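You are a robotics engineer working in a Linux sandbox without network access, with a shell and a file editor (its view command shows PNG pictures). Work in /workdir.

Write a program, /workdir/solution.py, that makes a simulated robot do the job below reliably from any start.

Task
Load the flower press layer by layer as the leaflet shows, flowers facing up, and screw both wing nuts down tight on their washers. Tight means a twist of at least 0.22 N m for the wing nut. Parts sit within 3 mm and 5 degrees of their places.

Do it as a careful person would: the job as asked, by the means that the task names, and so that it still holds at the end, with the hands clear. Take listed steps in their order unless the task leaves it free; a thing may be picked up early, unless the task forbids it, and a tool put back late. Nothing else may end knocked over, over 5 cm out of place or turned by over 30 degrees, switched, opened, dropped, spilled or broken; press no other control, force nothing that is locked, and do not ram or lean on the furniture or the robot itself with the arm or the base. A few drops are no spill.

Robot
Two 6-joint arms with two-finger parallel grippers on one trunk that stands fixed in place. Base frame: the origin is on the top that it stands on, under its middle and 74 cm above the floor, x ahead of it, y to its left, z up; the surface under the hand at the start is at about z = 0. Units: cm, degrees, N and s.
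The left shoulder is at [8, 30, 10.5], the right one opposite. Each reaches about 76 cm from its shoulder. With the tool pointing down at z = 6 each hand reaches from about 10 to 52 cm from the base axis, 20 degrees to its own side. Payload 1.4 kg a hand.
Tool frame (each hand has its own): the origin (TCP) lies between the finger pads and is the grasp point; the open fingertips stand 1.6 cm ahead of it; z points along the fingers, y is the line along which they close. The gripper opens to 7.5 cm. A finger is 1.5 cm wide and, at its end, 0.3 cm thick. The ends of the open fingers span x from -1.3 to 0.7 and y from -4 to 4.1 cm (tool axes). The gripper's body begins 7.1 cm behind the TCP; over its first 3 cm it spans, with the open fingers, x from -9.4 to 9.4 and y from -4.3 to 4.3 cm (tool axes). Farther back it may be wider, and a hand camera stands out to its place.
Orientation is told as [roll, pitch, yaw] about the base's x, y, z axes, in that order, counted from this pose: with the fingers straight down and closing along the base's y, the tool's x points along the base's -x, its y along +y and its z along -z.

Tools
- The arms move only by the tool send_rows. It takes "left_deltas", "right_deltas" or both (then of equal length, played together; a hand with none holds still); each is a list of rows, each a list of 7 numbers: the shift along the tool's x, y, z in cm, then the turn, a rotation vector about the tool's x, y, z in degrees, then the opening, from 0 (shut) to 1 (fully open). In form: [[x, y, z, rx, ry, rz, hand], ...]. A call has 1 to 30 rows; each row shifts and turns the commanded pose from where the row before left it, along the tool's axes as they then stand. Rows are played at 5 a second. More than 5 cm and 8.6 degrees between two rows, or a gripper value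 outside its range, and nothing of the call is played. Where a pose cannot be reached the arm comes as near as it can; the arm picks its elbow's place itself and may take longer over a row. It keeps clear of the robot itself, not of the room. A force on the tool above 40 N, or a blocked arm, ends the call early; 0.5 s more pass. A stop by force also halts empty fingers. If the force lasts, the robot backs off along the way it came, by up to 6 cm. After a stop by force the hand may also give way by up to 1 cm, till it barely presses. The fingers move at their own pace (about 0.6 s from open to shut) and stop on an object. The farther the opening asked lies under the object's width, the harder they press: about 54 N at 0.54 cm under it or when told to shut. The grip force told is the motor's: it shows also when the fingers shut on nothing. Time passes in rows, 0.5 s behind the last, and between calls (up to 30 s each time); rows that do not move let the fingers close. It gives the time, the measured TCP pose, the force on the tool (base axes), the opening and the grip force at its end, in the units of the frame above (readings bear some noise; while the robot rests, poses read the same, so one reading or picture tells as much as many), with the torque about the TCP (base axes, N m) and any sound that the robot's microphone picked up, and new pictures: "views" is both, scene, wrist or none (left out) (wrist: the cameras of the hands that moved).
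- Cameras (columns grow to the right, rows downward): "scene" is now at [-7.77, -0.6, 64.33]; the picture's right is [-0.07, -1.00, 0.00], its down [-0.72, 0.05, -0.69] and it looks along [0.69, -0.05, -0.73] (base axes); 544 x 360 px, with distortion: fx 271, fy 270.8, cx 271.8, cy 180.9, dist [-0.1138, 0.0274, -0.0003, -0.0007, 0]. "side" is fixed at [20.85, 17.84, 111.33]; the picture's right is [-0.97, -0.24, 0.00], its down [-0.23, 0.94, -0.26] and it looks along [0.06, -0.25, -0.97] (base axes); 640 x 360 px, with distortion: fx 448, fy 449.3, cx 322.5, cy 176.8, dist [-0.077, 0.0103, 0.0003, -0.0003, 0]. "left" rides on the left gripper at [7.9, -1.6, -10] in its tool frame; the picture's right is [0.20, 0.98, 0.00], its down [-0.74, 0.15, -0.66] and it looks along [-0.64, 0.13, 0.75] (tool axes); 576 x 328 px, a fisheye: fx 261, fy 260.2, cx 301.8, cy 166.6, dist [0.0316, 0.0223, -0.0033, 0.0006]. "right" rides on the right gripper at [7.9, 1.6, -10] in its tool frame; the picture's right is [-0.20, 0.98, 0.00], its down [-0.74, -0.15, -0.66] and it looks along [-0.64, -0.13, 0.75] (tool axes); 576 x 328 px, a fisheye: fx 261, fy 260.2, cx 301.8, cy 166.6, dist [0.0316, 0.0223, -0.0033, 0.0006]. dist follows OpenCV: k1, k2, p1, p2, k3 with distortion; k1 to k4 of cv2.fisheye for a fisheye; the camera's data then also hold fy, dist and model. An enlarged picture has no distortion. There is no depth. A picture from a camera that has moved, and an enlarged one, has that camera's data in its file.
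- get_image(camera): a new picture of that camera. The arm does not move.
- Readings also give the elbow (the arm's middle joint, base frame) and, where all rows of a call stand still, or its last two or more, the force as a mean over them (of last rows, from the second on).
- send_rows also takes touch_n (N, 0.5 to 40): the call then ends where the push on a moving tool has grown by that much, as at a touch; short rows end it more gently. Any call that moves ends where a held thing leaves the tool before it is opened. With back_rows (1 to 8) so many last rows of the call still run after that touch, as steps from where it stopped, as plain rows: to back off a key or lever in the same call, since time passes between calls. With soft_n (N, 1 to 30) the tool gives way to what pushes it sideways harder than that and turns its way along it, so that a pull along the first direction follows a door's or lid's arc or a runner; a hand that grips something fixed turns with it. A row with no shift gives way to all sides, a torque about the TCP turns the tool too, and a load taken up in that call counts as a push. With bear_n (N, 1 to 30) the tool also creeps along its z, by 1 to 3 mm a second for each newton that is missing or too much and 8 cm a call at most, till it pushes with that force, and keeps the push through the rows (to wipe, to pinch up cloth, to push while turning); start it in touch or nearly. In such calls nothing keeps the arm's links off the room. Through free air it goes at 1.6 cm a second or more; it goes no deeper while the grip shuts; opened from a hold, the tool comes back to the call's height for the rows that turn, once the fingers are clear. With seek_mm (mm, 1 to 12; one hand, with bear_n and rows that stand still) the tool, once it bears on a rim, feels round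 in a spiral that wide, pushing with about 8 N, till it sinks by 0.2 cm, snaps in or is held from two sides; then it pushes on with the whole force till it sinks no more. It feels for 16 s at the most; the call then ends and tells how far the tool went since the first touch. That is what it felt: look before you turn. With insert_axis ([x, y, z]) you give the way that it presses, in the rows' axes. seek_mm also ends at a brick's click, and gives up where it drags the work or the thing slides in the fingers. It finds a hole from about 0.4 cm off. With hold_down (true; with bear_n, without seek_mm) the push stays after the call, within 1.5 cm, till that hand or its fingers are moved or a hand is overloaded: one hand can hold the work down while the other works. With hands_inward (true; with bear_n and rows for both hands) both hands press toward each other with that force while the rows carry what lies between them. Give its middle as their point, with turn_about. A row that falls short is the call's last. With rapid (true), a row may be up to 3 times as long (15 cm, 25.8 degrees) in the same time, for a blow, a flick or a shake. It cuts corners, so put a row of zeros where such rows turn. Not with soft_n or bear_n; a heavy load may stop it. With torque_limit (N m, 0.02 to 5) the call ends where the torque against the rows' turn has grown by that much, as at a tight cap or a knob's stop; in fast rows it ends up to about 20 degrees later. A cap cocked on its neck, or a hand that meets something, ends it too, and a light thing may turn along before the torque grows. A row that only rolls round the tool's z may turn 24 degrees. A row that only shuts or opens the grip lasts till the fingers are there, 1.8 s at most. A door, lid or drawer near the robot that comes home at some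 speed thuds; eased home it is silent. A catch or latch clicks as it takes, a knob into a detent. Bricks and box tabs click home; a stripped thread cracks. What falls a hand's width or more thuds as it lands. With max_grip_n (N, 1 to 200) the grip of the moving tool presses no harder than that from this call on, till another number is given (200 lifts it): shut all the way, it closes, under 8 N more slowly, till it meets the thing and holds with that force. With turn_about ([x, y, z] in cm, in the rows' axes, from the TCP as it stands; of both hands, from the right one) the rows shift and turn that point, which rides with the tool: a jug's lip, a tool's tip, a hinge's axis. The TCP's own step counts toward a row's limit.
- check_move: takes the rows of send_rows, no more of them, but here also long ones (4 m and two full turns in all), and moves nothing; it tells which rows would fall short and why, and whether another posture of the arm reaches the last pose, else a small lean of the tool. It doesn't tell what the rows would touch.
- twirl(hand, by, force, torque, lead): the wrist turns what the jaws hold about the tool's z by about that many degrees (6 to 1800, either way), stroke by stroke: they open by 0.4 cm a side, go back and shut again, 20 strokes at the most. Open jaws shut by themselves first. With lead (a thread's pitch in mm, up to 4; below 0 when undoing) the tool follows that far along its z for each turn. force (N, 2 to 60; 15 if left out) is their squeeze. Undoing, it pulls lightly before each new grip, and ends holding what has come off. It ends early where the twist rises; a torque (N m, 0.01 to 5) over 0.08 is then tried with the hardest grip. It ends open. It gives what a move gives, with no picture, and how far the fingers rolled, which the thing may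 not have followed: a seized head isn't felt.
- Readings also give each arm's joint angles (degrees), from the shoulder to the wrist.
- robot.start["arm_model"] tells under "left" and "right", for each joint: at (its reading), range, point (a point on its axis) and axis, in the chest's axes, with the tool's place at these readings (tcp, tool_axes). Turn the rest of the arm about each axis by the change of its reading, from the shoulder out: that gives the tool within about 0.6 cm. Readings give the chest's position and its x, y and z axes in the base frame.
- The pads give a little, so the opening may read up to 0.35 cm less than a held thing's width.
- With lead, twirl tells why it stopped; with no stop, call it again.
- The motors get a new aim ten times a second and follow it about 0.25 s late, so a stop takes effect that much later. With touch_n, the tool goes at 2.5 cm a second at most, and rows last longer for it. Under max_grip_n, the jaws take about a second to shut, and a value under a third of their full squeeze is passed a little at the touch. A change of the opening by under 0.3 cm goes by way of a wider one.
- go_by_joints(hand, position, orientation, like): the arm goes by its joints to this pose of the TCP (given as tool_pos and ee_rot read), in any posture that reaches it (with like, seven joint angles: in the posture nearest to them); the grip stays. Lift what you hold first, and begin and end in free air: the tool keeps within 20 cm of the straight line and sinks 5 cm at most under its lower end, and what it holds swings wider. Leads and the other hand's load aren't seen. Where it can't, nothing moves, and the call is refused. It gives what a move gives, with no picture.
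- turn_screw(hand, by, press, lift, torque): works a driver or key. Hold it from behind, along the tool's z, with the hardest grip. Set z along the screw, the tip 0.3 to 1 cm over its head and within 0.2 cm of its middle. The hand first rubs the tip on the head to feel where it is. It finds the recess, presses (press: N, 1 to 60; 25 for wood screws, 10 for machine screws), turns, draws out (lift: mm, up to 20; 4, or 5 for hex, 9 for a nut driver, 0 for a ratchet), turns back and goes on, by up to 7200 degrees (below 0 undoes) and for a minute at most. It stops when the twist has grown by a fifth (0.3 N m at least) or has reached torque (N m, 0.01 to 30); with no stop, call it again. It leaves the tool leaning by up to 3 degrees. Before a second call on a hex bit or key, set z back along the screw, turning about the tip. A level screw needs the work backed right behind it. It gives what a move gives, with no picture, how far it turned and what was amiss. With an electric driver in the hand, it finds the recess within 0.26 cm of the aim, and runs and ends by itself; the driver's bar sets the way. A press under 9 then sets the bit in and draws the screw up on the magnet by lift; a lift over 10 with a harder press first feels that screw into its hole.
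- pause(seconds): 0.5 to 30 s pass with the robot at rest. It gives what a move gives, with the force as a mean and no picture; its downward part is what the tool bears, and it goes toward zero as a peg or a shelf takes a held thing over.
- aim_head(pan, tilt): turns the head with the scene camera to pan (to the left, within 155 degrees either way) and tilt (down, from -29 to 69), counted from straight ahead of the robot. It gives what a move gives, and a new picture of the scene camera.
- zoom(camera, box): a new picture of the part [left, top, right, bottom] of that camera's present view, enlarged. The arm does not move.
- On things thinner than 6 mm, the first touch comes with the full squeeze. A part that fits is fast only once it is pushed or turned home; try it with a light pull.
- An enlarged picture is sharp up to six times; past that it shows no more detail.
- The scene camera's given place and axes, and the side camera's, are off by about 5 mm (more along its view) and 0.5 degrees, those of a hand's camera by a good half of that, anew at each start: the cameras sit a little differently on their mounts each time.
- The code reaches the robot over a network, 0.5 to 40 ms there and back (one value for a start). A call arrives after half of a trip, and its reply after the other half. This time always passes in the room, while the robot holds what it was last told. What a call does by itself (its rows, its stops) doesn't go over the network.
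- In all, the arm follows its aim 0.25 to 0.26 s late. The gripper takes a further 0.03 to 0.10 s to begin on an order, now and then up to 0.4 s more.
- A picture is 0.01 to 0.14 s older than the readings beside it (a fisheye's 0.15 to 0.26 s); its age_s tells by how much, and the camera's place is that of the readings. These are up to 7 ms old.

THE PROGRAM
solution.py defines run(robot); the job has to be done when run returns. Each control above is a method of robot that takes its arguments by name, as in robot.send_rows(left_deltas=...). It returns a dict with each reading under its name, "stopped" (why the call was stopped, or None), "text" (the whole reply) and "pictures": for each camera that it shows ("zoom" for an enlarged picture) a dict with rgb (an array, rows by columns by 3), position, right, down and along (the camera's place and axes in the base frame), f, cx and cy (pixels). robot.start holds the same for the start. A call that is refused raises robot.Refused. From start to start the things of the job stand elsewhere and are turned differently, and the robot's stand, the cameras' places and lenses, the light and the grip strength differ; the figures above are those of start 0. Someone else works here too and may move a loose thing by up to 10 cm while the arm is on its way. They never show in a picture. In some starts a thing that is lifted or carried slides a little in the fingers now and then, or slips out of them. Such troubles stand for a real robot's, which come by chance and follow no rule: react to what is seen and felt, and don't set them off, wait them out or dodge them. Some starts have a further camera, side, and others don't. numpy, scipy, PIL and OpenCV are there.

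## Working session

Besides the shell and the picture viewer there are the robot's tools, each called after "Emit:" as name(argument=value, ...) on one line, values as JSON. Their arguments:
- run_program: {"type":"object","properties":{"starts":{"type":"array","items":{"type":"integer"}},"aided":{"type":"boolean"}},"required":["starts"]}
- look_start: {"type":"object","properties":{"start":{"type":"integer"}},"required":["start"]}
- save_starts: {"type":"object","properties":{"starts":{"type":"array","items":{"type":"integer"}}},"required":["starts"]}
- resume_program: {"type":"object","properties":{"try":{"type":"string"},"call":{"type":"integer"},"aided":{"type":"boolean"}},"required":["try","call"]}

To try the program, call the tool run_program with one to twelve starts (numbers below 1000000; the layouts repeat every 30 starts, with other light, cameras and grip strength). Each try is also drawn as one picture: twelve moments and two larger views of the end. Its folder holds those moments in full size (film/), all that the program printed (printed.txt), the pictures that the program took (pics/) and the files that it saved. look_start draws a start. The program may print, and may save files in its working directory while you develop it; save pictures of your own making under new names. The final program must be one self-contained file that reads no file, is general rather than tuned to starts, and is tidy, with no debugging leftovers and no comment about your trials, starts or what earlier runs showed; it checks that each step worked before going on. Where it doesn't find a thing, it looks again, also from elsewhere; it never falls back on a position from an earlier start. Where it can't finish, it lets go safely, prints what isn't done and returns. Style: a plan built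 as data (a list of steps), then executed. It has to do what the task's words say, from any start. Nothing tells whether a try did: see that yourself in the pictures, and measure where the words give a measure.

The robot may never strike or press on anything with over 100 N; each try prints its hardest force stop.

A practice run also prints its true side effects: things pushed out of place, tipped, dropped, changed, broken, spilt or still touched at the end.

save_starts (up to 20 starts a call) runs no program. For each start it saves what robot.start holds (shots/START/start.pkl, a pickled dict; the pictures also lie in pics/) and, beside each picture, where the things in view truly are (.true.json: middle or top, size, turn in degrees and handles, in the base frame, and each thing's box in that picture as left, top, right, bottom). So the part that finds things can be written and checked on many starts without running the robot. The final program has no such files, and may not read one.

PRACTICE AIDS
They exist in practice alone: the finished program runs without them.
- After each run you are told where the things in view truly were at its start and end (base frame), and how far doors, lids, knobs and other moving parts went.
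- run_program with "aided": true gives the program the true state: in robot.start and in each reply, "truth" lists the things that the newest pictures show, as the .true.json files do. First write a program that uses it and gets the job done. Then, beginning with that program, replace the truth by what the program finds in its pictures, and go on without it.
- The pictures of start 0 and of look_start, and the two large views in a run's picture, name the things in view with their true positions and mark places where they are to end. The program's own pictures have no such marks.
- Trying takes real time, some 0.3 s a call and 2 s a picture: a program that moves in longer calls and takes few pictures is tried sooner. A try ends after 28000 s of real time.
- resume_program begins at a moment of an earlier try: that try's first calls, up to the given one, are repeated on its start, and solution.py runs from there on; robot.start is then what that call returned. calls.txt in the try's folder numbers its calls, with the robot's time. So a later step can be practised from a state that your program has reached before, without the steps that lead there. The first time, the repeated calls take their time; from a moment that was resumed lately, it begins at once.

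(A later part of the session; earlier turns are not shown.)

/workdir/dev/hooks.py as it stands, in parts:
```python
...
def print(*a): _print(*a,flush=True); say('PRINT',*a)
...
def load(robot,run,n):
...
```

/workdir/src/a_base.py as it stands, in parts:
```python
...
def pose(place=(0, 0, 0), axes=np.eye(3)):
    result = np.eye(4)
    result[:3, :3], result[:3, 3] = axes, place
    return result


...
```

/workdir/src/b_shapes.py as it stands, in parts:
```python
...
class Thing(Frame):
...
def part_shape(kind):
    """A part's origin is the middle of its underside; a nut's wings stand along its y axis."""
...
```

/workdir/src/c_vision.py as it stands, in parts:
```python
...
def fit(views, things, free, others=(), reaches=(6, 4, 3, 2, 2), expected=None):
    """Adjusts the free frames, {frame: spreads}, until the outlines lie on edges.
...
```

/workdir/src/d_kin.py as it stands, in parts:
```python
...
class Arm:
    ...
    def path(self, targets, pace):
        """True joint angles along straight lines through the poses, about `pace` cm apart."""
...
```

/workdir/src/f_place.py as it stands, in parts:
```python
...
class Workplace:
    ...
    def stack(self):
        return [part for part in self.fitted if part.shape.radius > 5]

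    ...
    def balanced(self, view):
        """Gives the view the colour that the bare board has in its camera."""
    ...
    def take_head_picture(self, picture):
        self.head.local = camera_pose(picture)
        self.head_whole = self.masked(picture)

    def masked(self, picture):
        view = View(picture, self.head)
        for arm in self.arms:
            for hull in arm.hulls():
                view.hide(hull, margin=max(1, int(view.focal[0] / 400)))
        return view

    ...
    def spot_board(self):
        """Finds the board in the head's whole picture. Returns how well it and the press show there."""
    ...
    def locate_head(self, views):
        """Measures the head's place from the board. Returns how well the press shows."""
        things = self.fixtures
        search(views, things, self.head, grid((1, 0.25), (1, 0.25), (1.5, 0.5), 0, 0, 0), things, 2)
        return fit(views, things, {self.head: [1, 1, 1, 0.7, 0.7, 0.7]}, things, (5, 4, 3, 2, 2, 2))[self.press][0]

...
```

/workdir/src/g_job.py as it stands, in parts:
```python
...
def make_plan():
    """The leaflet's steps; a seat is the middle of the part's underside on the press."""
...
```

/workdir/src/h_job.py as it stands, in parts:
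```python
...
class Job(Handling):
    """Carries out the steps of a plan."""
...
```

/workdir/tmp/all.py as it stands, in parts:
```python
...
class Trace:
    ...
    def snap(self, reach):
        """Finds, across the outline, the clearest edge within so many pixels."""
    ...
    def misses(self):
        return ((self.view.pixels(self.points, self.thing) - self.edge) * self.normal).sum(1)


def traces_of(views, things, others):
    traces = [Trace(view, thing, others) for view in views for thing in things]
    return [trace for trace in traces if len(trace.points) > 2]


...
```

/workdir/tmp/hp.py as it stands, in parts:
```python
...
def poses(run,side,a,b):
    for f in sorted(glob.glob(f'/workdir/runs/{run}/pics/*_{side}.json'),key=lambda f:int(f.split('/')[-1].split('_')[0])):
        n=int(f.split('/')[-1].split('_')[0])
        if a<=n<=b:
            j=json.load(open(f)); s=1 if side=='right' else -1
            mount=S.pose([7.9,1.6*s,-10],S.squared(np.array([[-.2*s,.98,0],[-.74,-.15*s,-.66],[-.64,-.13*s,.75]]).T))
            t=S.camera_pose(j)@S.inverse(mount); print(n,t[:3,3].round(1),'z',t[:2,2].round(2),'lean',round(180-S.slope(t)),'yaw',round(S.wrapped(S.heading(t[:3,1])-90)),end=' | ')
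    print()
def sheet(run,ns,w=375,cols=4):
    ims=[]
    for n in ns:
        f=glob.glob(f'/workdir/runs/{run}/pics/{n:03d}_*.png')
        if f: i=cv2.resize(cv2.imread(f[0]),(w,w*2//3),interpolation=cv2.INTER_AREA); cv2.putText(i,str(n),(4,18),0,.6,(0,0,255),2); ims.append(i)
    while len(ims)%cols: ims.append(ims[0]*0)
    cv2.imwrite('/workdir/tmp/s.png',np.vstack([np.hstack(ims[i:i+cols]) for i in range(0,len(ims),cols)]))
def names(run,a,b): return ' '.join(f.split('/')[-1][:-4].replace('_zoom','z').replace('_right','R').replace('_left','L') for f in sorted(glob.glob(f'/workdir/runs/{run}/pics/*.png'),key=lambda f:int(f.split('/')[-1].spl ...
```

View /workdir/tmp/s.png

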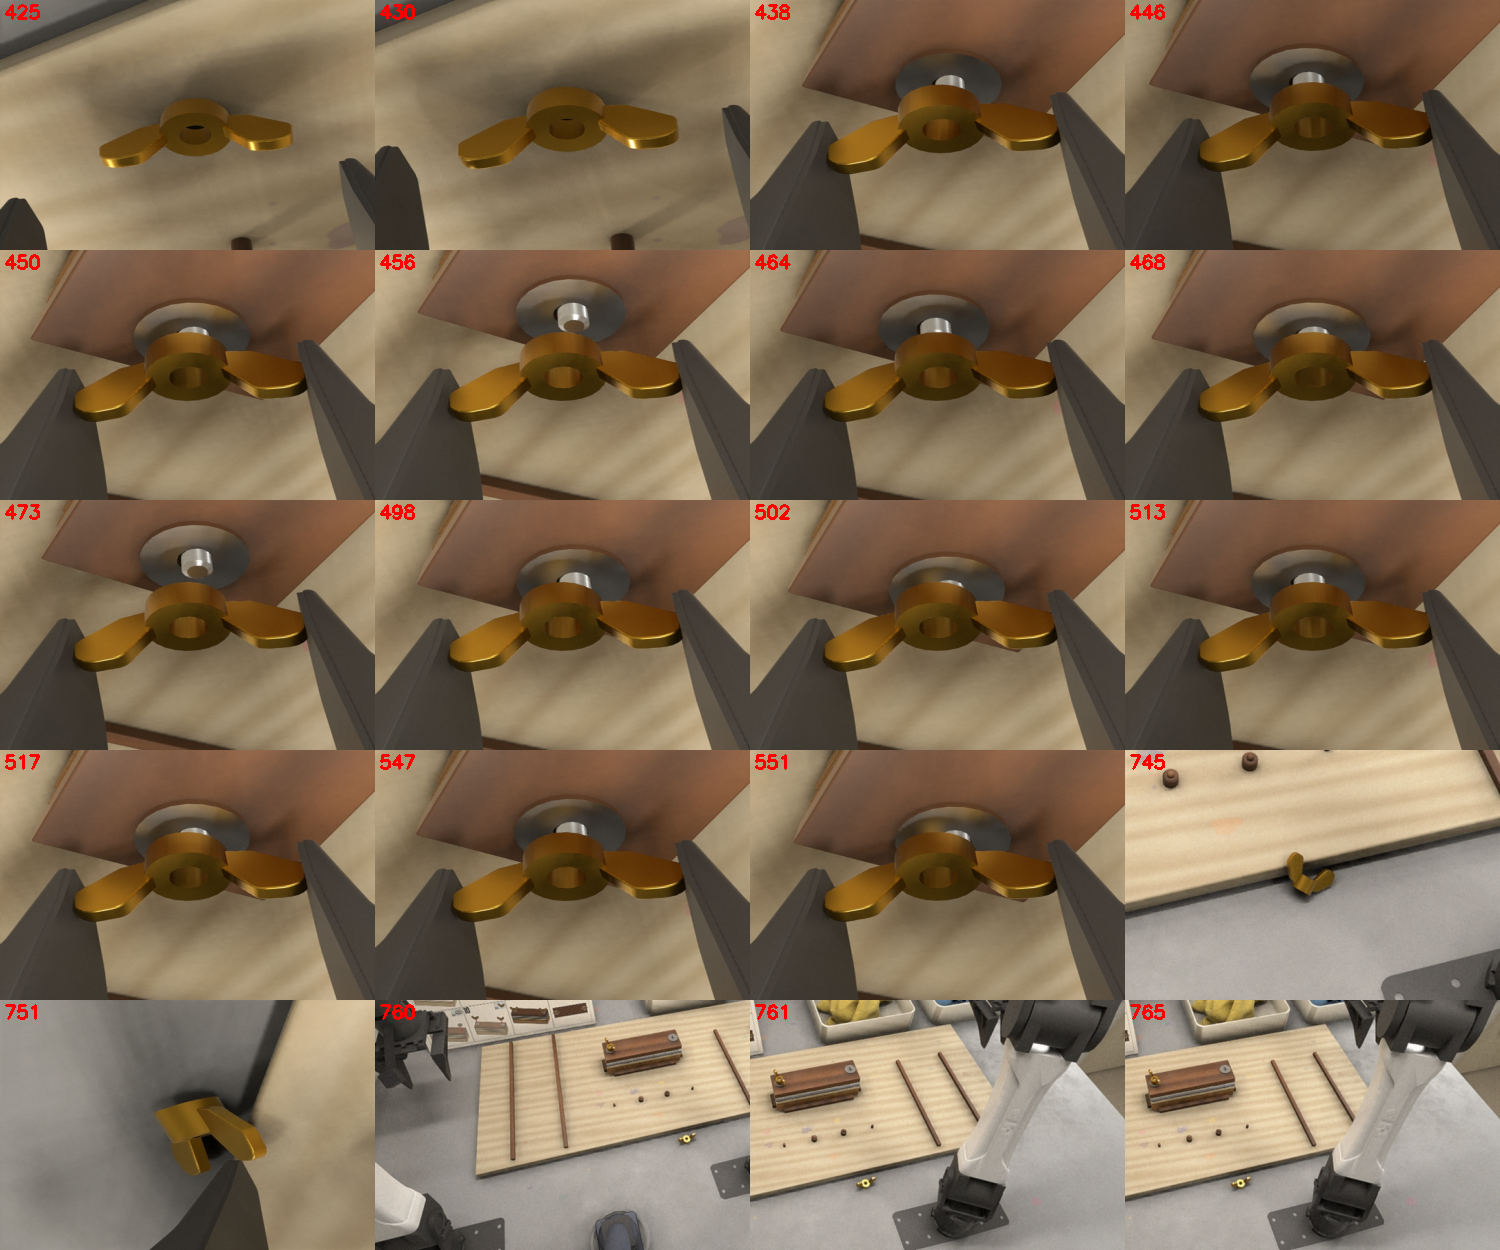

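```bash
cd /workdir; cat src/c_vision.py; ls dev; ls -t tmp | head -30; ls shots | tr '\n' ' '
```

```text
# ---------------------------------------------------------------- pictures and model fitting

def camera_pose(picture):
    axes = np.array([picture["right"], picture["down"], picture["along"]], float).T
    return pose(picture["position"], squared(axes))


class View:
    """A picture, the frame of its camera, and a mask of what the robot hides in it."""

    def __init__(self, picture, frame):
        self.frame = frame
        self.image = picture["rgb"].astype(np.float32)
        self.size = np.array(self.image.shape[1::-1])
        self.focal = np.array([picture["f"], picture.get("fy", picture["f"])])
        self.centre = np.array([picture["cx"], picture["cy"]])
        self.model, self.dist = picture.get("model"), picture.get("dist")
        self.mask = np.zeros(self.image.shape[:2], np.uint8)
        self.maps = {}
        self.board_colour = np.array([190.0, 168.0, 138.0])

    def project(self, points):
        """Pixels of points that are given in the camera's axes."""
        k, side = self.dist, points[..., :2]
        if self.model == "fisheye":
            radius = length(side) + 1e-9
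            angle = np.minimum(np.arctan2(radius, points[..., 2]), 1.7)
            a = angle * angle
            flat = side * (angle * (1 + a * (k[0] + a * (k[1] + a * (k[2] + a * k[3])))) / radius)[..., None]
        else:
            flat = side / np.maximum(points[..., 2:], 0.1)
            if k is not None:
                x, y = flat[..., 0], flat[..., 1]
                a = np.minimum(x * x + y * y, 4)
                gain = 1 + a * (k[0] + a * (k[1] + a * k[4]))
                flat = np.stack([x * gain + 2 * k[2] * x * y + k[3] * (a + 2 * x * x),
                                 y * gain + 2 * k[3] * x * y + k[2] * (a + 2 * y * y)], -1)
        return flat * self.focal + self.centre

    def pixels(self, points, frame=None):
        to_camera = inverse(self.frame.world)
        return self.project(carry(to_camera if frame is None else to_camera @ frame.world, points))

    def sample(self, pixels, image=None):
        image = self.image if image is None else image
        where = np.clip(pixels, -1, 4000).reshape(len(pixels), -1, 2).astype(np.float32)
        values = cv2.remap(image, where, None, cv2.INTER_LINEAR, borderMode=cv2.BORDER_REPLICATE)
        return values.reshape(*pixels.shape[:-1], -1)

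    def tones(self, colours):
        """Logarithms of green, of red over green and of blue over green, all against the board's."""
        red, green, blue = np.moveaxis(np.log((colours + 3) / (self.board_colour + 3)), -1, 0)
        return np.stack([green, red - green, blue - green], -1)

    def shows(self, pixels):
        inside = np.all((pixels > 3) & (pixels < self.size - 4), -1)
        at = np.clip(pixels, 0, self.size - 1).astype(int)
        return inside & (self.mask[at[..., 1], at[..., 0]] == 0)

    def hide(self, points, frame=None, margin=2):
        """Masks the convex hull of the points."""
        hull = cv2.convexHull(np.clip(self.pixels(points, frame), -9000, 9000).astype(np.int32))
        cv2.fillConvexPoly(self.mask, hull, 1)
        cv2.polylines(self.mask, [hull], True, 1, 2 * margin)

    def edge_maps(self, blur):
        """Capped edge strength across each of eight directions."""
        if blur not in self.maps:
            smooth = cv2.GaussianBlur(self.image, (0, 0), 1.0)
            gx, gy = cv2.Sobel(smooth, -1, 1, 0) / 8, cv2.Sobel(smooth, -1, 0, 1) / 8
            xx, xy, yy = (gx * gx).sum(2), (gx * gy).sum(2), (gy * gy).sum(2)
            maps = []
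            for a in np.arange(8) * np.pi / 8:
                c, s = np.float32(np.cos(a)), np.float32(np.sin(a))
                across = np.sqrt(np.abs(c * c * xx + 2 * c * s * xy + s * s * yy))
                along = np.sqrt(np.abs(s * s * xx - 2 * c * s * xy + c * c * yy))
                strength = np.clip((across - along) / 12, 0, 1)
                strength[self.mask > 0] = 0.1
                maps.append(cv2.GaussianBlur(strength, (0, 0), blur))
            self.maps[blur] = np.array(maps)
        return self.maps[blur]


class Trace:
    """The stretches of a thing's outline that a view should show."""

    def __init__(self, view, thing, others):
        self.view, self.thing = view, thing
        eye = view.frame.place
        points, steps = thing.shape.outline(carry(inverse(thing.world), eye))
        at = view.pixels(points, thing)
        seen = view.shows(at)
        for other in others:
            if seen.any():
                into = inverse(other.world)
                seen[seen] = ~other.shape.hides(carry(into @ thing.world, points[seen]), carry(into, eye))
        self.points, self.at = points[seen], at[seen]
        self.lengthwise = np.abs(unit(steps[seen])[:, 1]) > 0.9
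        along = (view.pixels(self.points + 0.05 * steps[seen], thing) - self.at) * 20
        self.weight = np.minimum(length(along) / 3, 1)
        self.along = unit(along)
        self.normal = self.along[:, ::-1] * [-1, 1]

    def snap(self, reach):
        """Finds, across the outline, the clearest edge within so many pixels."""
        offsets = np.arange(-reach - 3, reach + 3.01, 0.5)
        lines = (self.at[:, None, None] + offsets[:, None, None] * self.normal[:, None, None]
                 + np.array([-1.0, 0, 1.0])[:, None] * self.along[:, None, None])
        profile = self.view.sample(lines).mean(2)
        strength = length(ndimage.gaussian_filter1d(profile, 1.6, axis=1, order=1)) * 2
        peak = np.zeros(strength.shape, bool)
        peak[:, 1:-1] = (strength[:, 1:-1] >= strength[:, :-2]) & (strength[:, 1:-1] > strength[:, 2:])
        worth = peak * np.sqrt(strength) * np.exp(-0.5 * (offsets / reach) ** 2) * (np.abs(offsets) <= reach)
        best, row = np.clip(worth.argmax(1), 1, len(offsets) - 2), np.arange(len(self.at))
        before, top, after = (strength[row, best + i] for i in (-1, 0, 1))
        offset = offsets[best] + 0.5 * np.clip(0.5 * (before - after) / (before - 2 * top + after - 1e-9), -1, 1)
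        self.edge = self.at + offset[:, None] * self.normal
        self.trust = self.weight * np.clip(top / 3 - 1, 0, 1) * (np.abs(offset) <= reach) * self.view.shows(self.edge)

    def misses(self):
        return ((self.view.pixels(self.points, self.thing) - self.edge) * self.normal).sum(1)


def traces_of(views, things, others):
    traces = [Trace(view, thing, others) for view in views for thing in things]
    return [trace for trace in traces if len(trace.points) > 2]


def search(views, things, frame, steps, others=(), blur=1.5):
    """Moves the frame by that one of the steps which lays the outlines best on edges."""
    traces, start = traces_of(views, things, others), frame.local
    scores = np.zeros(len(steps))
    for trace in traces:
        stride = max(1, len(trace.points) * len(steps) // 400000, int(0.7 / trace.weight.mean()))
        trace.points, trace.weight = trace.points[::stride], trace.weight[::stride] * stride
        trace.bin = np.round(np.arctan2(*trace.normal[::stride].T[::-1]) / (np.pi / 8)).astype(int) % 8
    candidates = [nudged(start, step) for step in steps]
    placed = {}
    for used in {t.thing for t in traces} | {t.view.frame for t in traces}:
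        worlds = []
        for frame.local in candidates if depends(used, frame) else [start]:
            worlds.append(used.world)
        placed[used] = np.array(worlds)
    for trace in traces:
        into = np.linalg.inv(placed[trace.view.frame]) @ placed[trace.thing]
        at = trace.view.project(trace.points @ into[:, :3, :3].transpose(0, 2, 1) + into[:, None, :3, 3])
        at = np.clip(np.rint(at), 0, trace.view.size - 1).astype(int)
        scores += trace.view.edge_maps(blur)[trace.bin, at[..., 1], at[..., 0]] @ trace.weight
    frame.local = candidates[int(scores.argmax())] if traces else start
    return scores.max() / (sum(trace.weight.sum() for trace in traces) + 1e-9)


def match_gleam(view, solid, shifts):
    """That one of the shifts which lays a convex solid best on a patch that is bright in blue; none if no patch shows."""
    region = np.zeros_like(view.mask)
    cv2.fillConvexPoly(region, cv2.convexHull(view.pixels(solid).round().astype(np.int32)), 1)
    moves = view.pixels(solid.mean(0) + shifts) - view.pixels(solid.mean(0))
    pixels = 2.0 * np.argwhere(region[::2, ::2])[:, ::-1] + moves[:, None]
    shown = view.shows(pixels)
    if shown.sum() > 0.05 * shown.size:
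        blue = np.log(view.sample(pixels)[..., 2] + 5)
        dark, bright = np.percentile(blue[shown], [25, 95])
        if bright - dark > 0.75:
            scores = (np.clip(4 * ((blue - dark) / (bright - dark) - 0.45), -1, 1) * shown).mean(1)
            return shifts[np.argmax(scores - 0.1 * length(shifts) ** 2)]
    return np.zeros(3)


def depends(frame, ancestor):
    return frame is not None and (frame is ancestor or depends(frame.parent, ancestor))


def fit(views, things, free, others=(), reaches=(6, 4, 3, 2, 2), expected=None):
    """Adjusts the free frames, {frame: spreads}, until the outlines lie on edges.

    Returns each thing's agreement with the views.
    """
    expected = {frame: frame.local for frame in free} | (expected or {})
    spread = np.concatenate([np.asarray(s, float) for s in free.values()]) + 1e-4
    traces = []
    for reach in reaches:
        traces = traces_of(views, things, others)
        if not traces:
            break
        for trace in traces:
            trace.snap(reach)
        misses = [trace.misses() for trace in traces]
        columns = []
        for frame in free:
            start = frame.local
            moved = [depends(t.thing, frame) != depends(t.view.frame, frame) for t in traces]
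            for axis in np.eye(6):
                frame.local = nudged(start, 1e-3 * axis)
                columns.append(np.concatenate([(t.misses() - miss) * 1e3 if moves else 0 * miss
                                               for t, miss, moves in zip(traces, misses, moved)]))
            frame.local = start
        jacobian, miss = np.array(columns).T, np.concatenate(misses)
        trust = np.concatenate([trace.trust for trace in traces])
        off = np.concatenate([step_to(frame.local, expected[frame]) for frame in free])
        step = np.zeros(len(off))
        for scale in reach * np.array([0.6, 0.45, 0.3, 0.25, 0.25]):
            weight = trust / (1 + ((miss + jacobian @ step) / scale) ** 2) / (1 + scale ** 2)
            normal = jacobian.T @ (jacobian * weight[:, None]) + np.diag(spread ** -2)
            step = -np.linalg.solve(normal, jacobian.T @ (weight * miss) + off / spread ** 2)
        for frame, part in zip(free, step.reshape(-1, 6)):
            frame.local = nudged(frame.local, part)
    return {thing: agreement([trace for trace in traces if trace.thing is thing]) for thing in things}


def agreement(traces):
    """The share of an outline that lies on edges, lengthwise or crosswise if that is less, and how much of it shows."""
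    if not traces:
        return 0.0, 0.0
    met, shown, lengthwise = joined([(t.trust * (np.abs(t.misses()) < 1.2), t.weight, t.lengthwise) for t in traces])
    shares = [met[group].sum() / shown[group].sum() for group in (lengthwise, ~lengthwise) if shown[group].sum() > 12]
    return min(shares, default=0.0), shown.sum()
askew.py
core0.py
e1.py
e10.py
e11.py
e12.py
e13.py
e15.py
e16.py
e17.py
e2.py
e3.py
e4.py
e5.py
e6.py
e7.py
e8.py
e9.py
full.py
hooks.py
nuts.py
probe.py
vis0.py
s.png
hp.py
final_v2.py
final_v1.py
all.py
leaflets.png
e30.py
c7.py
a.png
c6.py
c5.py
pt.pkl
c4.py
c3.py
x4.py
b10.py
x3.py
b9.py
b8.py
br.pkl
b7.py
m1.png
m0.png
b6.py
bl.pkl
b5.py
b4.py
x2.py
b1.py
x1.py
0 1 10 11 12 13 14 15 16 17 18 19 2 20 21 22 23 24 25 26 27 28 29 3 4 5 6 7 8 9 
```

```bash
cd /workdir; cat src/b_shapes.py; cat dev/hooks.py; cat dev/full.py dev/nuts.py
```

```text
# ---------------------------------------------------------------- shapes of the things

def line(start, end, spacing=0.3, trim=0.12):
    """Points along an edge, and the step from each to the next."""
    start, end = np.array(start, float), np.array(end, float)
    span = length(end - start)
    count = max(1, int(span / spacing))
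    margin = min(0.5, max(trim / span, 0.5 / count))
    shares = np.linspace(margin, 1 - margin, count)[:, None]
    return start + shares * (end - start), np.tile((end - start) / count, (count, 1))


def ring(middle, radius, count=20):
    angle = np.arange(count) * 2 * np.pi / count
    out = np.c_[np.cos(angle), np.sin(angle), 0 * angle]
    return middle + radius * out, np.cross(Z, out) * radius * 2 * np.pi / count


def joined(pieces):
    return tuple(np.concatenate(column) for column in zip(*pieces))


def box(one, other):
    return np.array(list(itertools.product(*zip(one, other))), float)


def post(x, y, radius, foot, top, sides=16):
    return np.vstack([ring(np.array([x, y, z]), radius, sides)[0] for z in (foot, top)])


class Shape:
    """Convex solids, each given by its corners, and the level rims (x, y, z, radius) of holes."""

    def __init__(self, solids, rims=(), spacing=0.3):
        self.solids, self.corners = solids, np.vstack(solids)
        self.rims = [ring(np.array(rim[:3]), rim[3], 20) for rim in rims]
        planes, edges = [], []
        for solid in solids:
            hull = spatial.ConvexHull(solid)
            planes.append(np.unique(hull.equations.round(6), axis=0))
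            for i, j in np.argwhere(hull.neighbors > np.arange(len(hull.neighbors))[:, None]):
                faces = hull.equations[[i, hull.neighbors[i, j]]]
                cosine = faces[0, :3] @ faces[1, :3]
                if cosine < 0.9999:
                    ends = solid[np.delete(hull.simplices[i], j)]
                    points, steps = line(*ends, min(spacing, max(0.12, length(ends[1] - ends[0]) / 20)), 0.4 * spacing)
                    edges.append((points, steps, np.tile(faces, (len(points), 1, 1)), np.full(len(points), cosine < 0.5)))
        self.points, self.steps, self.faces, self.sharp = joined(edges)
        self.planes, self.firsts = np.vstack(planes), np.cumsum([0] + [len(p) for p in planes[:-1]])
        self.middle = (self.corners.min(0) + self.corners.max(0)) / 2
        self.radius = length(self.corners - self.middle).max()

    def outline(self, eye):
        facing = (self.faces @ np.r_[eye, 1] > 0).sum(1)
        shown = (facing == 1) | ((facing == 2) & self.sharp)
        return joined([(self.points[shown], self.steps[shown])] + self.rims)

    def cast(self, points, ends):
        """At what share of its way to an end each line from a point last leaves a solid; 0 if it meets none."""
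        here = points @ self.planes[:, :3].T + self.planes[:, 3] + 0.02
        rise = (ends - points) @ self.planes[:, :3].T + 1e-9
        enter = np.maximum.reduceat(np.where(rise < 0, -here / rise, 0), self.firsts, 1)
        leave = np.minimum.reduceat(np.where(rise > 0, -here / rise, 1), self.firsts, 1)
        return np.where(leave > np.maximum(enter, 0), leave, 0).max(1)

    def hides(self, points, eye):
        hidden = length(np.cross(unit(points - eye), self.middle - eye)) < self.radius
        if hidden.any():
            hidden[hidden] = self.cast(points[hidden], eye) > 0
        return hidden

    def clearance(self, points):
        """About how far each point lies outside the solids."""
        return np.maximum.reduceat(points @ self.planes[:, :3].T + self.planes[:, 3], self.firsts, 1).min(1)


class Thing(Frame):
    def __init__(self, kind, shape, local, parent=None):
        super().__init__(local, parent)
        self.kind, self.shape = kind, shape

    @property
    def middle(self):
        return carry(self.world, self.shape.middle)


def heights(points, things):
    """The height of the highest surface at each point's x and y."""
    feet, tops = points * [1, 1, 0], np.zeros(len(points))
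    for thing in things:
        into = inverse(thing.world)
        tops = np.maximum(tops, 20 * thing.shape.cast(carry(into, feet), carry(into, feet + 20 * Z)))
    return np.where(tops > 0, tops + 0.02, 0)


BOARD_TOP, RAIL_TOP, BASE_TOP, BOLT_TOP, PEG_TOP = 1.8, 2.6, 3.8, 8.5, 2.7
BOARD_BOX = np.array([[-19.49, -37.93, 0], [13.4, 37.93, BOARD_TOP]])
HALF_WIDTH, HALF_LENGTH, BOLT_Y = 2.6, 8.8, 7.3
WASHER_RADIUS, BOSS_RADIUS, BOSS_HEIGHT, WING_SPAN = 1.095, 0.75, 1.01, 4.0
WING = [(0.6, 0.2), (1.205, 0.42), (1.99, 1.305), (1.95, 1.84), (1.855, 2.045), (1.665, 2.155), (1.195, 2.125),
        (1.065, 2.01), (0.61, 1.015)]
WING_TIPS, WING_GRIP, PITCH = np.array([[0, -1.97, 1.57], [0, 1.97, 1.57]]), 0.87, 0.1
LYING = 116
RESTING_TILTS = np.array([0, 90, LYING])
BOSS_SIDES, BOSS_ENDS = np.array([[-BOSS_RADIUS, 0, 0.65], [BOSS_RADIUS, 0, 0.65]]), np.array([[0, 0, 0], [0, 0, 1.6]])
THICKNESS = {"card": 0.4, "yellow sheet": 0.4, "blue sheet": 0.4, "blotter": 0.4, "plate": 1.2, "washer": 0.3}


def board_shape():
    slab = box(*BOARD_BOX)
    slab[::2, :2] -= 0.17 * np.sign(slab[::2, :2])
    solids = [slab]
    for s in (-1, 1):
        solids += [post(-11, 9 * s, 0.27, BOARD_TOP, PEG_TOP - 0.07), post(-11, 3 * s, 0.55, BOARD_TOP, PEG_TOP)]
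        solids += [box((2.68 * s, -7.48, BOARD_TOP), (3.48 * s, 7.48, 2.7)),
                   box((-1.56, 8.88 * s, BOARD_TOP), (1.56, 9.68 * s, 2.7))]
        solids += [box((-18.3, y - 0.38, BOARD_TOP), (12.4 if s > 0 else 4.1, y + 0.38, RAIL_TOP))
                   for y in (20.3 * s, 30.7 * s)]
    return Shape(solids)


def press_shape():
    return Shape([box((-HALF_WIDTH, -HALF_LENGTH, BOARD_TOP), (HALF_WIDTH, HALF_LENGTH, BASE_TOP))])


def bolts_shape():
    return Shape([np.vstack([post(0, y, 0.285, BASE_TOP, BOLT_TOP - 0.2), post(0, y, 0.18, BASE_TOP, BOLT_TOP)])
                  for y in (-BOLT_Y, BOLT_Y)], (), 0.15)


def backdrop_shape():
    """The room behind the board, where the leaflet stands."""
    return Shape([np.vstack([box((15, -60, 0), (40, 60, 6.5)), box((30, -60, 0), (40, 60, 28))])], (), 2)


def mast_shape():
    """The stand of the robot's head, in the robot's base frame."""
    pole = np.vstack([ring(np.array(end), 2.4, 8)[0] for end in ((0, 0, 4), (-12, 0, 43))])
    return Shape([post(0, 0, 5.2, 0, 0.8), box((-3.6, -3.6, 0), (3.6, 3.6, 5)), pole], (), 1)


@functools.cache
def part_shape(kind):
    """A part's origin is the middle of its underside; a nut's wings stand along its y axis."""
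    if kind == "nut":
        wings = [np.array([(x, s * y, z) for y, z in WING for x in (-0.16, 0.16)]) for s in (-1, 1)]
        boss = post(0, 0, BOSS_RADIUS, 0, BOSS_HEIGHT, 32)
        return Shape([boss] + wings, [(0, 0, z, 0.33) for z in (0, BOSS_HEIGHT)], 0.12)
    top = THICKNESS[kind]
    if kind == "washer":
        return Shape([post(0, 0, WASHER_RADIUS, 0, top, 40)], [(0, 0, top, 0.35)], 0.12)
    return Shape([box((-HALF_WIDTH, -HALF_LENGTH, 0), (HALF_WIDTH, HALF_LENGTH, top))],
                 [(0, y, top, 0.4) for y in (-BOLT_Y, BOLT_Y)])


class Fingers:
    """The silhouette of the fingers in the tool's axes, as the hand's camera sees it."""
    TIP = 1.55

    def __init__(self, gap):
        self.gap = gap

    def outline(self, eye):
        pieces = []
        for s in (-1, 1):
            tip, knee, root, front, back, heel = self.placed(s, [
                (0.62, 0.26, 1.48), (0.68, 0.71, -1.29), (0.69, 2.3, -5.1),
                (0.62, 0, 1.48), (-0.7, 0, 1.48), (-4.36, 0.13, -3)])
            pieces += [line(tip, knee, 0.15, 0.3), line(knee, root, 0.2, 0.4), line(tip, front, 0.08, 0.09),
                       line(front, back, 0.2, 0.25), line(back, heel, 0.25, 0.5)]
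        return joined(pieces)

    def placed(self, side, points):
        return (np.array(points, float) + [0, self.gap / 2, 0]) * [1, side, 1]

    def hulls(self):
        """Convex pieces of both fingers, the two tips first."""
        levels = [(self.TIP, -0.7, 0.28), (-1.3, -3.0, 0.72), (-5.8, -6.6, 2.65), (-7.1, -7.6, 2.7)]
        slices = [box((back, 0, z), (0.7, thick, z))[::2] for z, back, thick in levels]
        return [self.placed(s, np.vstack(pair)) for pair in zip(slices, slices[1:]) for s in (-1, 1)]

    def tips(self):
        return np.vstack(self.hulls()[:2])


HAND_BODY = [box((-9.4, y, -10), (1.0, y + 3.5, -6.9)) for y in (-7, -3.5, 0, 3.5)]


@functools.cache
def hand_shape(gap=None):
    """The hand with its camera; given no gap, without the fingers."""
    return Shape(([] if gap is None else Fingers(gap).hulls()) + HAND_BODY + [box((0, -3.5, -15), (9.6, 3.5, -8))])


def gap_between(one, other):
    """About how far two things are from touching."""
    into = inverse(other.world) @ one.world
    least = 3.0
    for points, shape in ((carry(into, one.shape.points), other.shape),
                          (carry(inverse(into), other.shape.points), one.shape)):
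        points = points[np.all((points > shape.corners.min(0) - least) & (points < shape.corners.max(0) + least), 1)]
        least = min(least, shape.clearance(points).min(initial=least))
    return least

# ======== development only
import pickle,time,os,sys,traceback
np.set_printoptions(precision=2,suppress=True,linewidth=220)
class Rob:
    def __init__(s,r,n=0): s.r,s.n,s.start,s.Refused,s.truth=r,n,r.start,r.Refused,None
    def __getattr__(s,name):
        f=getattr(s.r,name)
        def call(**k):
            if time.time()-T0>4500 and not s.__dict__.get('cap'): s.cap=1; raise RuntimeError('dev time cap')
            s.n+=1; o=f(**k)
            if o.get('truth'): s.truth=o['truth']
            if name in('get_image','zoom'): PICS.append(o['pictures'])
            if o.get('stopped'): say('STOPPED',name,o['stopped'])
            for l in o['text'].split('\n'):
                if name!='check_move' and ('out of reach' in l or 'sound' in l or 'heard' in l): say('TEXT',l[:200])
            return o
        return call
ROB=None; PICS=[]; NEW=[]; T0=time.time()
_print=print; LOG=open('log.txt','w')
def say(*a): _print(f'[{ROB.n}]',*[round(float(x),2) if isinstance(x,(float,np.floating)) else x for x in a],flush=True,file=LOG)
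def print(*a): _print(*a,flush=True); say('PRINT',*a)
_vi=View.__init__
def _init(s,*a): _vi(s,*a); NEW.append(s)
View.__init__=_init
def _overlay(v,things):
    im=v.image.astype(np.uint8).copy(); cs,_=cv2.findContours(v.mask,cv2.RETR_LIST,cv2.CHAIN_APPROX_SIMPLE); cv2.drawContours(im,cs,-1,(0,255,255),1)
    for t in traces_of([v],things,things):
        t.snap(2); good=(np.abs(t.misses())<1.2)&(t.trust>0)
        for u,g in zip(t.at,good): cv2.circle(im,(int(u[0]*16),int(u[1]*16)),9,(0,200,0) if g else (255,0,0),-1,cv2.LINE_AA,4)
    return im
def dump(w,tag):
    ims=[_overlay(v,w.things) for v in NEW[-4:]]; NEW.clear()
    if ims:
        h=max(i.shape[0] for i in ims); cv2.imwrite(f'o{ROB.n:04d}_{tag}.jpg',np.hstack([np.pad(i,((0,h-i.shape[0]),(0,0),(0,0))) for i in ims])[...,::-1])
NM={'press card':'card','yellow flower sheet':'yellow sheet','blue flower sheet':'blue sheet','white blotter':'blotter','press plate':'plate','press washer':'washer','wing nut':'nut'}
def terr(w,p):
    if not ROB.truth or getattr(w,'c',None) is None: return ''
    e=[p.middle+w.c-t['centre'] for t in ROB.truth if NM.get(t['name'])==p.kind]
    return min(e,key=length) if e else ''
def wrap(cls,name,after):
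    f=getattr(cls,name)
    def g(s,*a,**k):
        pre=a[0].tool.local if a and isinstance(a[0],Arm) else None
        r=f(s,*a,**k); after(s,r,pre,*a); return r
    setattr(cls,name,g)
Q=[]
for _n in ('overall','pin_down','match_nut'):
    def _mk(f,n):
        def g(*a,**k): r=f(*a,**k); Q.append(n[0]+str(np.round(r,2))); return r
        return g
    globals()[_n]=_mk(globals()[_n],_n)
def qs(): s=' '.join(Q); Q.clear(); return s
def _look(s,r,pre,arm,part,*a):
    say('look',arm.side[0],part.kind,r,qs(),'tool',step_to(arm.tool.local,pre),'part',part.place,'tilt',slope(part.world),'bolt',np.array(s.off_bolts(part)) if a and a[0] else '','err',terr(s,part),'press',step_to(s.bolts.local,pose())[[0,1,5]] if a and a[0] else ''); dump(s,part.kind[:4])
wrap(Workplace,'look_at',_look)
wrap(Workplace,'find_parts',lambda s,r,pre,*a:(say('found',qs(),*[f'{p.kind[:4]}{p.place}{slope(p.world):.0f}' for p in s.loose]),dump(s,'find')))
wrap(Handling,'calibrate',lambda s,r,pre,arm:Q and (say('calib',qs(),arm.calibration.errors[-1]),dump(s,'cal')))
wrap(Arm,'grip',lambda s,r,pre,*a:say('grip',a,s.gap,s.reply[s.side+'_gripper_force']))
def _d(a,tool): return f"{a.side[0]} {tool[:3,3]} lean {180-slope(tool):.0f} j{a.angles_for(tool).round()}"
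wrap(Handling,'best_grasp',lambda s,r,pre,part,o,so: (so is None or apart(so.tool,r.tool)>0.6) and say('grasp',_d(r.arm,r.tool),'w',r.width,'gap',r.gap,'askew',askew(part,r.tool),'t',round(time.time()-T0)))
wrap(Job,'plan_rest',lambda s,r,pre,arm,nut,t: say('rest',r[:3,3],slope(r),_d(arm,r@inverse(nut.local))))
_MG=Arm.may_go
wrap(Arm,'may_go',lambda s,r,pre,t,m: r or say('barred',_d(s,t[-1])))
class _P(pickle.Pickler):
    def persistent_id(s,o):
        if isinstance(o,Rob): return 'rob'
        if o is ROB.Refused: return 'Trouble'
        if isinstance(o,type) and globals().get(o.__name__) is o and o.__module__==Frame.__module__: return o.__name__
class _U(pickle.Unpickler):
    def persistent_load(s,i): return ROB if i=='rob' else globals()[i]
def save(job,i):
    for a in job.arms: a.first_view.maps={}; a.reply={k:v for k,v in a.reply.items() if k!='pictures'}
    job.head_whole.maps={}
    _P(open(f'cp{ROB.n}.pkl','wb')).dump((job,i)); say('CHECKPOINT',i,'t',time.time()-T0)
def load(robot,run,n):
    global ROB
    ROB=Rob(robot,n); job,i=_U(open(f'/workdir/runs/{run}/cp{n}.pkl','rb')).load()
    for p in job.loose+job.fitted: p.shape=part_shape(p.kind)
    for a in job.arms: a.lost_hold=False
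    job.board.shape=board_shape(); job.press.shape=press_shape()
    if not hasattr(job,'mast'): job.mast=Thing('mast',mast_shape(),pose(),job.base)
    job.barred=[]; job.mishaps=(Trouble,robot.Refused)
    if not hasattr(job,'bolts'):
        job.press.local=pose(); job.bolts=Thing('bolts',bolts_shape(),pose()); job.fixtures=[job.board,job.press,job.bolts]
    return job,i
def begin(robot):
    global ROB
    ROB=Rob(robot); job=Job(ROB,make_plan()); T=robot.start.get('truth')
    job.c=np.array([t for t in T if t['name']=='press base'][0]['centre'])*[1,1,0] if T else None
    return job
import io
class _L(_P):
    def persistent_id(s,o):
        if isinstance(o,np.ndarray) and o.size>100000: return 'big'
        return _P.persistent_id(s,o)
_la=Workplace.look_at
def _rec(s,arm,part,*a):
    f=io.BytesIO(); _L(f).dump((s,arm,part,a)); PICS.clear(); r=_la(s,arm,part,*a)
    if ROB.truth and getattr(s,'c',None) is not None:
        pics=[{k:{**v,'rgb':cv2.imencode('.jpg',v['rgb'],[cv2.IMWRITE_JPEG_QUALITY,97])[1]} for k,v in p.items()} for p in PICS]
        pickle.dump((f.getvalue(),pics,ROB.truth),open(f'look{ROB.n:04d}.pkl','wb'))
    return r
Workplace.look_at=_rec
_att=Job.attempt
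def _attempt(s,step):
    save(s,len(s.remaining)); say('STEP',step.action,step.kind,'clock',s.arms[0].reply.get('clock'),s.arms[1].reply.get('clock')); _att(s,step)
Job.attempt=_attempt
_mv=Arm.touch
def _move(s,*a,**k):
    r=_mv(s,*a,**k)
    say('  mv',s.side[0],s.tool.place,round(heading(s.tool.local[:3,1])-90),'F',np.array(r[s.side+'_ft_force']),'T',r[s.side+'_torque'][2],'gap',s.gap)
    return r
Arm.touch=_move
def run(robot):
    if RESUME:
        job,_=load(robot,*RESUME); Job.prepare=lambda s:None
    else: job=begin(robot)
    try:
        job.execute(); print('DONE',ROB.n,round(time.time()-T0))
    except (Trouble, robot.Refused) as trouble:
        print(f"Stopped: {trouble}. Not done:", len(job.remaining))
    except Exception: print(traceback.format_exc())
    finally:
        job.stand_clear()
wrap(Handling,'plan_push',lambda s,r,pre,p: say('push',p.middle,slope(p.world),_d(r[0],r[1]),r[2][:3,3]))
FORCE=[0]
_bg=Handling.best_grasp
def _bg2(s,part,*a):
    if FORCE[0] and slope(part.world)>20: FORCE[0]-=1; raise Cramped('forced')
    return _bg(s,part,*a)
Handling.best_grasp=_bg2
def demo(self,step):
    arm,nut=self.turner(step),self.choose(step)
    self.fetch_nut(nut,arm); self.travel(arm,shifted(arm.tool.local,3*Z)); self.look_in_hand(arm,nut); print('FETCHED',ROB.n)
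    rest=pose([7,step.seat[1],BOARD_TOP],turn(Z*heading(self.placing(arm,step,nut.local,5)[:3,:3]@nut.local[:3,0])))
    self.travel(arm,shifted(rest,3*Z)@inverse(nut.local)); arm.touch(rest@inverse(nut.local),pace=.4); self.let_go(arm,nut); arm.move(shifted(arm.tool.local,4*Z))
    self.loose.remove(nut); self.wanted.remove('nut'); self.fitted.append(nut)
Job.demo=demo
def run(robot):
    job=begin(robot); job.remaining=[s._replace(action='demo') for s in job.remaining if s.action=='screw_on'][::-1]
    FORCE[0]=0; print('force',FORCE)
    try:
        job.execute(); print('DONE',ROB.n,round(time.time()-T0))
    except (Trouble, robot.Refused) as trouble:
        print(f"Stopped: {trouble}. Not done:", len(job.remaining))
    except Exception: print(traceback.format_exc())
    finally:
        job.stand_clear()
```

Emit:
save_starts(starts=[3049,3032,3045,3030])

```text
shots/3049: start.pkl, pics/000_scene.true.json, pics/000_right.true.json, pics/000_left.true.json, pics/000_side.true.json
shots/3032: start.pkl, pics/000_scene.true.json, pics/000_right.true.json, pics/000_left.true.json, pics/000_side.true.json
shots/3045: start.pkl, pics/000_scene.true.json, pics/000_right.true.json, pics/000_left.true.json, pics/000_side.true.json
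shots/3030: start.pkl, pics/000_scene.true.json, pics/000_right.true.json, pics/000_left.true.json, pics/000_side.true.json
```

```bash
cd /workdir/tmp; cat > f1.py <<'EOF'
import sys,pickle,json,glob,cv2,numpy as np
sys.path.insert(0,'/workdir/tmp')
open('/workdir/tmp/cur.py','w').write(''.join(open(f).read() for f in sorted(glob.glob('/workdir/src/*.py'))))
import cur as S
np.set_printoptions(precision=2,suppress=True,linewidth=200)
def pic(run,n):
    f=glob.glob(f'/workdir/runs/{run}/pics/{n:03d}_*.png')[0]; j=json.load(open(f[:-4]+'.json')); j['rgb']=cv2.imread(f)[...,::-1].copy(); return j
def kinds(run): return sorted((int(f.split('/')[-1].split('_')[0]),f.split('_')[-1][:-4]) for f in glob.glob(f'/workdir/runs/{run}/pics/*.png'))
class R:
    Refused=KeyError
    def __init__(s,n): s.start=pickle.load(open(f'/workdir/shots/{n}/start.pkl','rb'))
def setup(run,n):
    job=S.Job(R(n),S.make_plan()); ks=[k for k in kinds(run) if k[0]>0]
    sc=next(k for k,v in ks if v=='scene'); zs=[k for k,v in ks if v=='zoom'][:2]
    job.spot_board()
    for a in job.arms: a.hulls=lambda:[]
    job.take_head_picture(pic(run,sc)); job.spot_board()
    views=[job.balanced(job.masked(pic(run,z))) for z in zs]; print('head',job.locate_head(views))
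    return job
def overlay(v,things):
    im=v.image.astype(np.uint8).copy()
    for t in S.traces_of([v],things,things):
        t.snap(2); good=(np.abs(t.misses())<1.2)&(t.trust>0)
        for u,g in zip(t.at,good): cv2.circle(im,(int(u[0]*16),int(u[1]*16)),9,(0,200,0) if g else (255,0,0),-1,cv2.LINE_AA,4)
    return im[...,::-1]
def load_stack(job,upto):
    for st in S.make_plan()[:upto]:
        job.fitted.append(S.Thing(st.kind,S.part_shape(st.kind),S.pose(st.seat))); job.wanted.remove(st.kind)
if __name__=='__main__':
    run='043_start3049'; job=setup(run,3049); load_stack(job,10)
    for a,b in ((561,562),(760,761)):
        views=[job.balanced(job.masked(pic(run,z))) for z in (a,b)]
        r=S.fit(views,[job.bolts,job.stack[-1],job.press,job.board],{job.head:[0]*6},job.things,(2,)); print({k.kind:np.round(v,2) for k,v in r.items()})
    cv2.imwrite('s.png',cv2.resize(np.hstack([overlay(v,job.things) for v in views]),None,fx=1.4,fy=1.4))
EOF
python3 f1.py
```

```text
head 0.9406583320858447
{'bolts': array([ 0.  , 11.34]), 'plate': array([  0.92, 290.25]), 'press': array([  0.12, 139.05]), 'board': array([   0.88, 1972.83])}
{'bolts': array([ 0.  , 11.34]), 'plate': array([  0.82, 290.25]), 'press': array([  0.17, 139.05]), 'board': array([   0.88, 1972.83])}
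```

View /workdir/tmp/s.png

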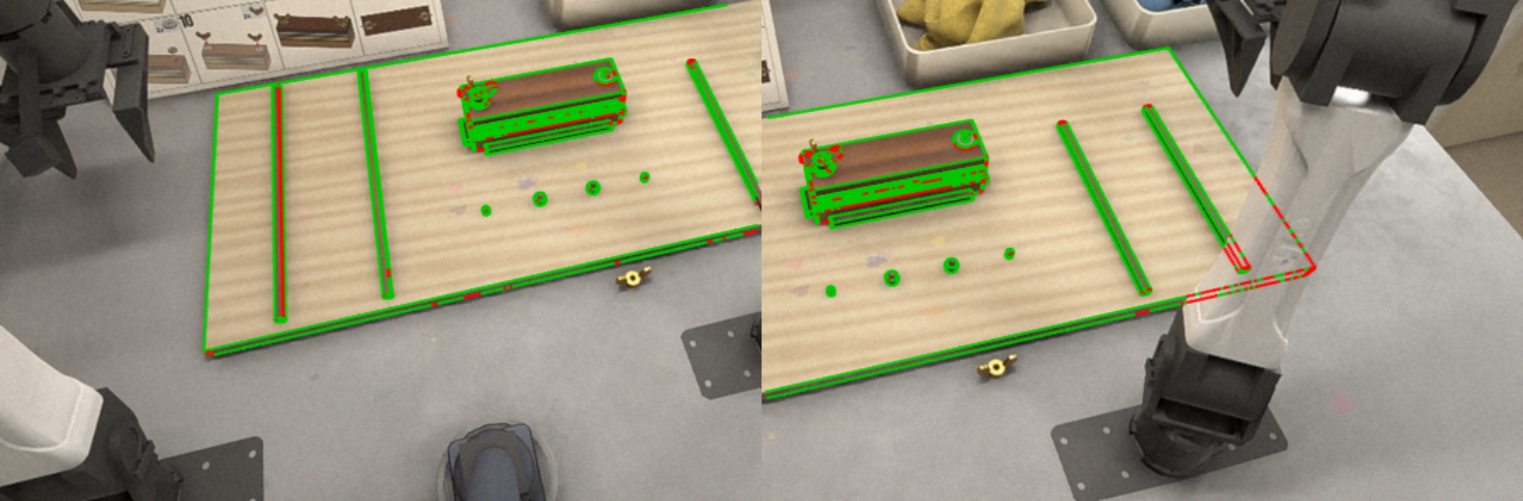

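```bash
cd /workdir/tmp; cat ../runs/043_start3032/printed.txt; cat ../runs/043_start3030/printed.txt; python3 -c "
from hp import *
r='043_start3032'
print(names(r,300,800))
print(names('043_start3030',1,330))"; grep -n -i "stop\|force" ../runs/043_start3030/calls.txt | head
```

```text
lay card: the card cannot be made out in the hand.
lay washer: the washer is no longer held as it was.
lay washer: no washer was found.
lay washer: the washer cannot be taken where it lies.
lay washer: the washer cannot be taken where it lies.
lay washer: the washer cannot be taken where it lies.
lay washer: the washer cannot be taken where it lies.
lay washer: the washer cannot be taken where it lies.
lay washer: no washer was found.
lay washer: the washer cannot be taken where it lies.
lay washer: the washer is not where it was.
Stopped: gave up after 9 tries. Not done: lay washer, screw_on nut, screw_on nut, tighten nut, tighten nut
lay card: the card is not where it was.
lay blotter: the left arm did not get through.
The left nut is tight; the wrist read 0.50 N m.
The right nut is tight; the wrist read 0.60 N m.
303R 304z 310R 311z 313R 314z 319R 320z 324R 325z 328R 329z 340z 341z 342z 343z 344z 348R 349z 352R 353z 359R 360z 361z 365R 366z 367z 369R 370z 371z 374R 375z 376z 379R 380z 381z 384R 385z 386z 388R 389z 390z 394R 395z 396z 398z 399z 400z 401z 402z 405R 408L 411R 413R 417L 420R 424z 425z 426z 427z 428z 431R 441z 442z 443z 444z 447z 448z 449z 450z 451z 453R 457L 460R 462R 465L 469R 473z 474z 475z 476z 477z 479R 483z 484z 485z 486z 487z 490R 493L 496R 498R 502L 505R 509z 510z 511z 512z 513z 515R 519L 522R 524R 527L 530R 535z 536z 537z 538z 541z 542z 543z 544z 545z 549R 550z
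007_scene 008z 009z 010z 012z 016R 020R 042R 063R 073L 077L 085R 091z 092z 093z 095z 101R 107R 110R 117R 118z 125R 126z 129R 130z 132R 133z 136R 137z 141R 142z 149R 150z 157R 158z 160R 161z 164R 165z 167R 168z 171R 172z 176R 177z 182R 185R 191R 192z 195R 196z 203R 204z 209R 210z 212R 213z 218R 219z 223R 226R 231R 232z 239R 240z 246R 247z 250R 251z 255R 256z 260R 265R 270R 271z 278R 279z 285R 286z 293R 294z 296R 297z 301R 302z 306R 310R 316R 317z 320R 321z 324R 325z 329R 330z
```

```bash
cd /workdir/tmp; python3 -c "
from hp import *
r='043_start3032'
sheet(r,[380,389,390,395,396,398,399,402,405,411,431,444,453,479,549,550])
poses(r,'right',370,556)"
```

```text
374 [37.6 -0.5 11.3] z [ 0. -0.] lean 0 yaw -51 | 379 [37.6 -0.5 10.6] z [-0.01 -0.01] lean 1 yaw -48 | 384 [37.6 -0.4 10.6] z [-0.02 -0.  ] lean 1 yaw -48 | 388 [37.6 -0.4  9.3] z [-0.01 -0.01] lean 1 yaw -48 | 394 [37.5 -0.6 11.7] z [-0.  0.] lean 0 yaw -53 | 405 [ 23.1 -15.4  14.8] z [-0.02 -0.12] lean 7 yaw 67 | 411 [ 23.4 -33.9  15.3] z [-0.04 -0.17] lean 10 yaw 67 | 413 [ 39.1 -34.2  14.9] z [-0.05 -0.17] lean 10 yaw 68 | 420 [ 15.2 -21.6  15.5] z [ 0.09 -0.04] lean 6 yaw 55 | 431 [ 23.3 -16.   14.9] z [-0.02 -0.13] lean 8 yaw 67 | 453 [ 23.4 -15.9  15. ] z [-0.02 -0.13] lean 8 yaw 67 | 460 [ 23.3 -33.9  15.2] z [-0.06 -0.18] lean 11 yaw 67 | 462 [ 39.1 -34.2  15.2] z [-0.04 -0.18] lean 11 yaw 68 | 469 [ 15.5 -21.8  14.9] z [ 0.06 -0.07] lean 6 yaw 54 | 479 [ 23.3 -15.9  15. ] z [-0.02 -0.12] lean 7 yaw 67 | 490 [ 23.4 -15.9  15.1] z [-0.02 -0.13] lean 8 yaw 67 | 496 [ 23.3 -34.   15.1] z [-0.06 -0.17] lean 11 yaw 68 | 498 [ 39.1 -34.3  15. ] z [-0.05 -0.18] lean 11 yaw 67 | 505 [ 15.4 -21.8  15.1] z [ 0.07 -0.07] lean 6 yaw 54 | 515 [ 23.4 -15.7  15. ] z [-0.02 -0.13] lean 8 yaw 67 | 522 [ 23.3 -34.   15.1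] z [-0.06 -0.17] lean 11 yaw 67 | 524 [ 39.1 -34.2  15. ] z [-0.05 -0.18] lean 11 yaw 67 | 530 [ 15.4 -21.7  14.9] z [ 0.06 -0.08] lean 6 yaw 54 | 549 [ 16.9 -31.7   7. ] z [-0.01 -0.01] lean 1 yaw -48 | 
```

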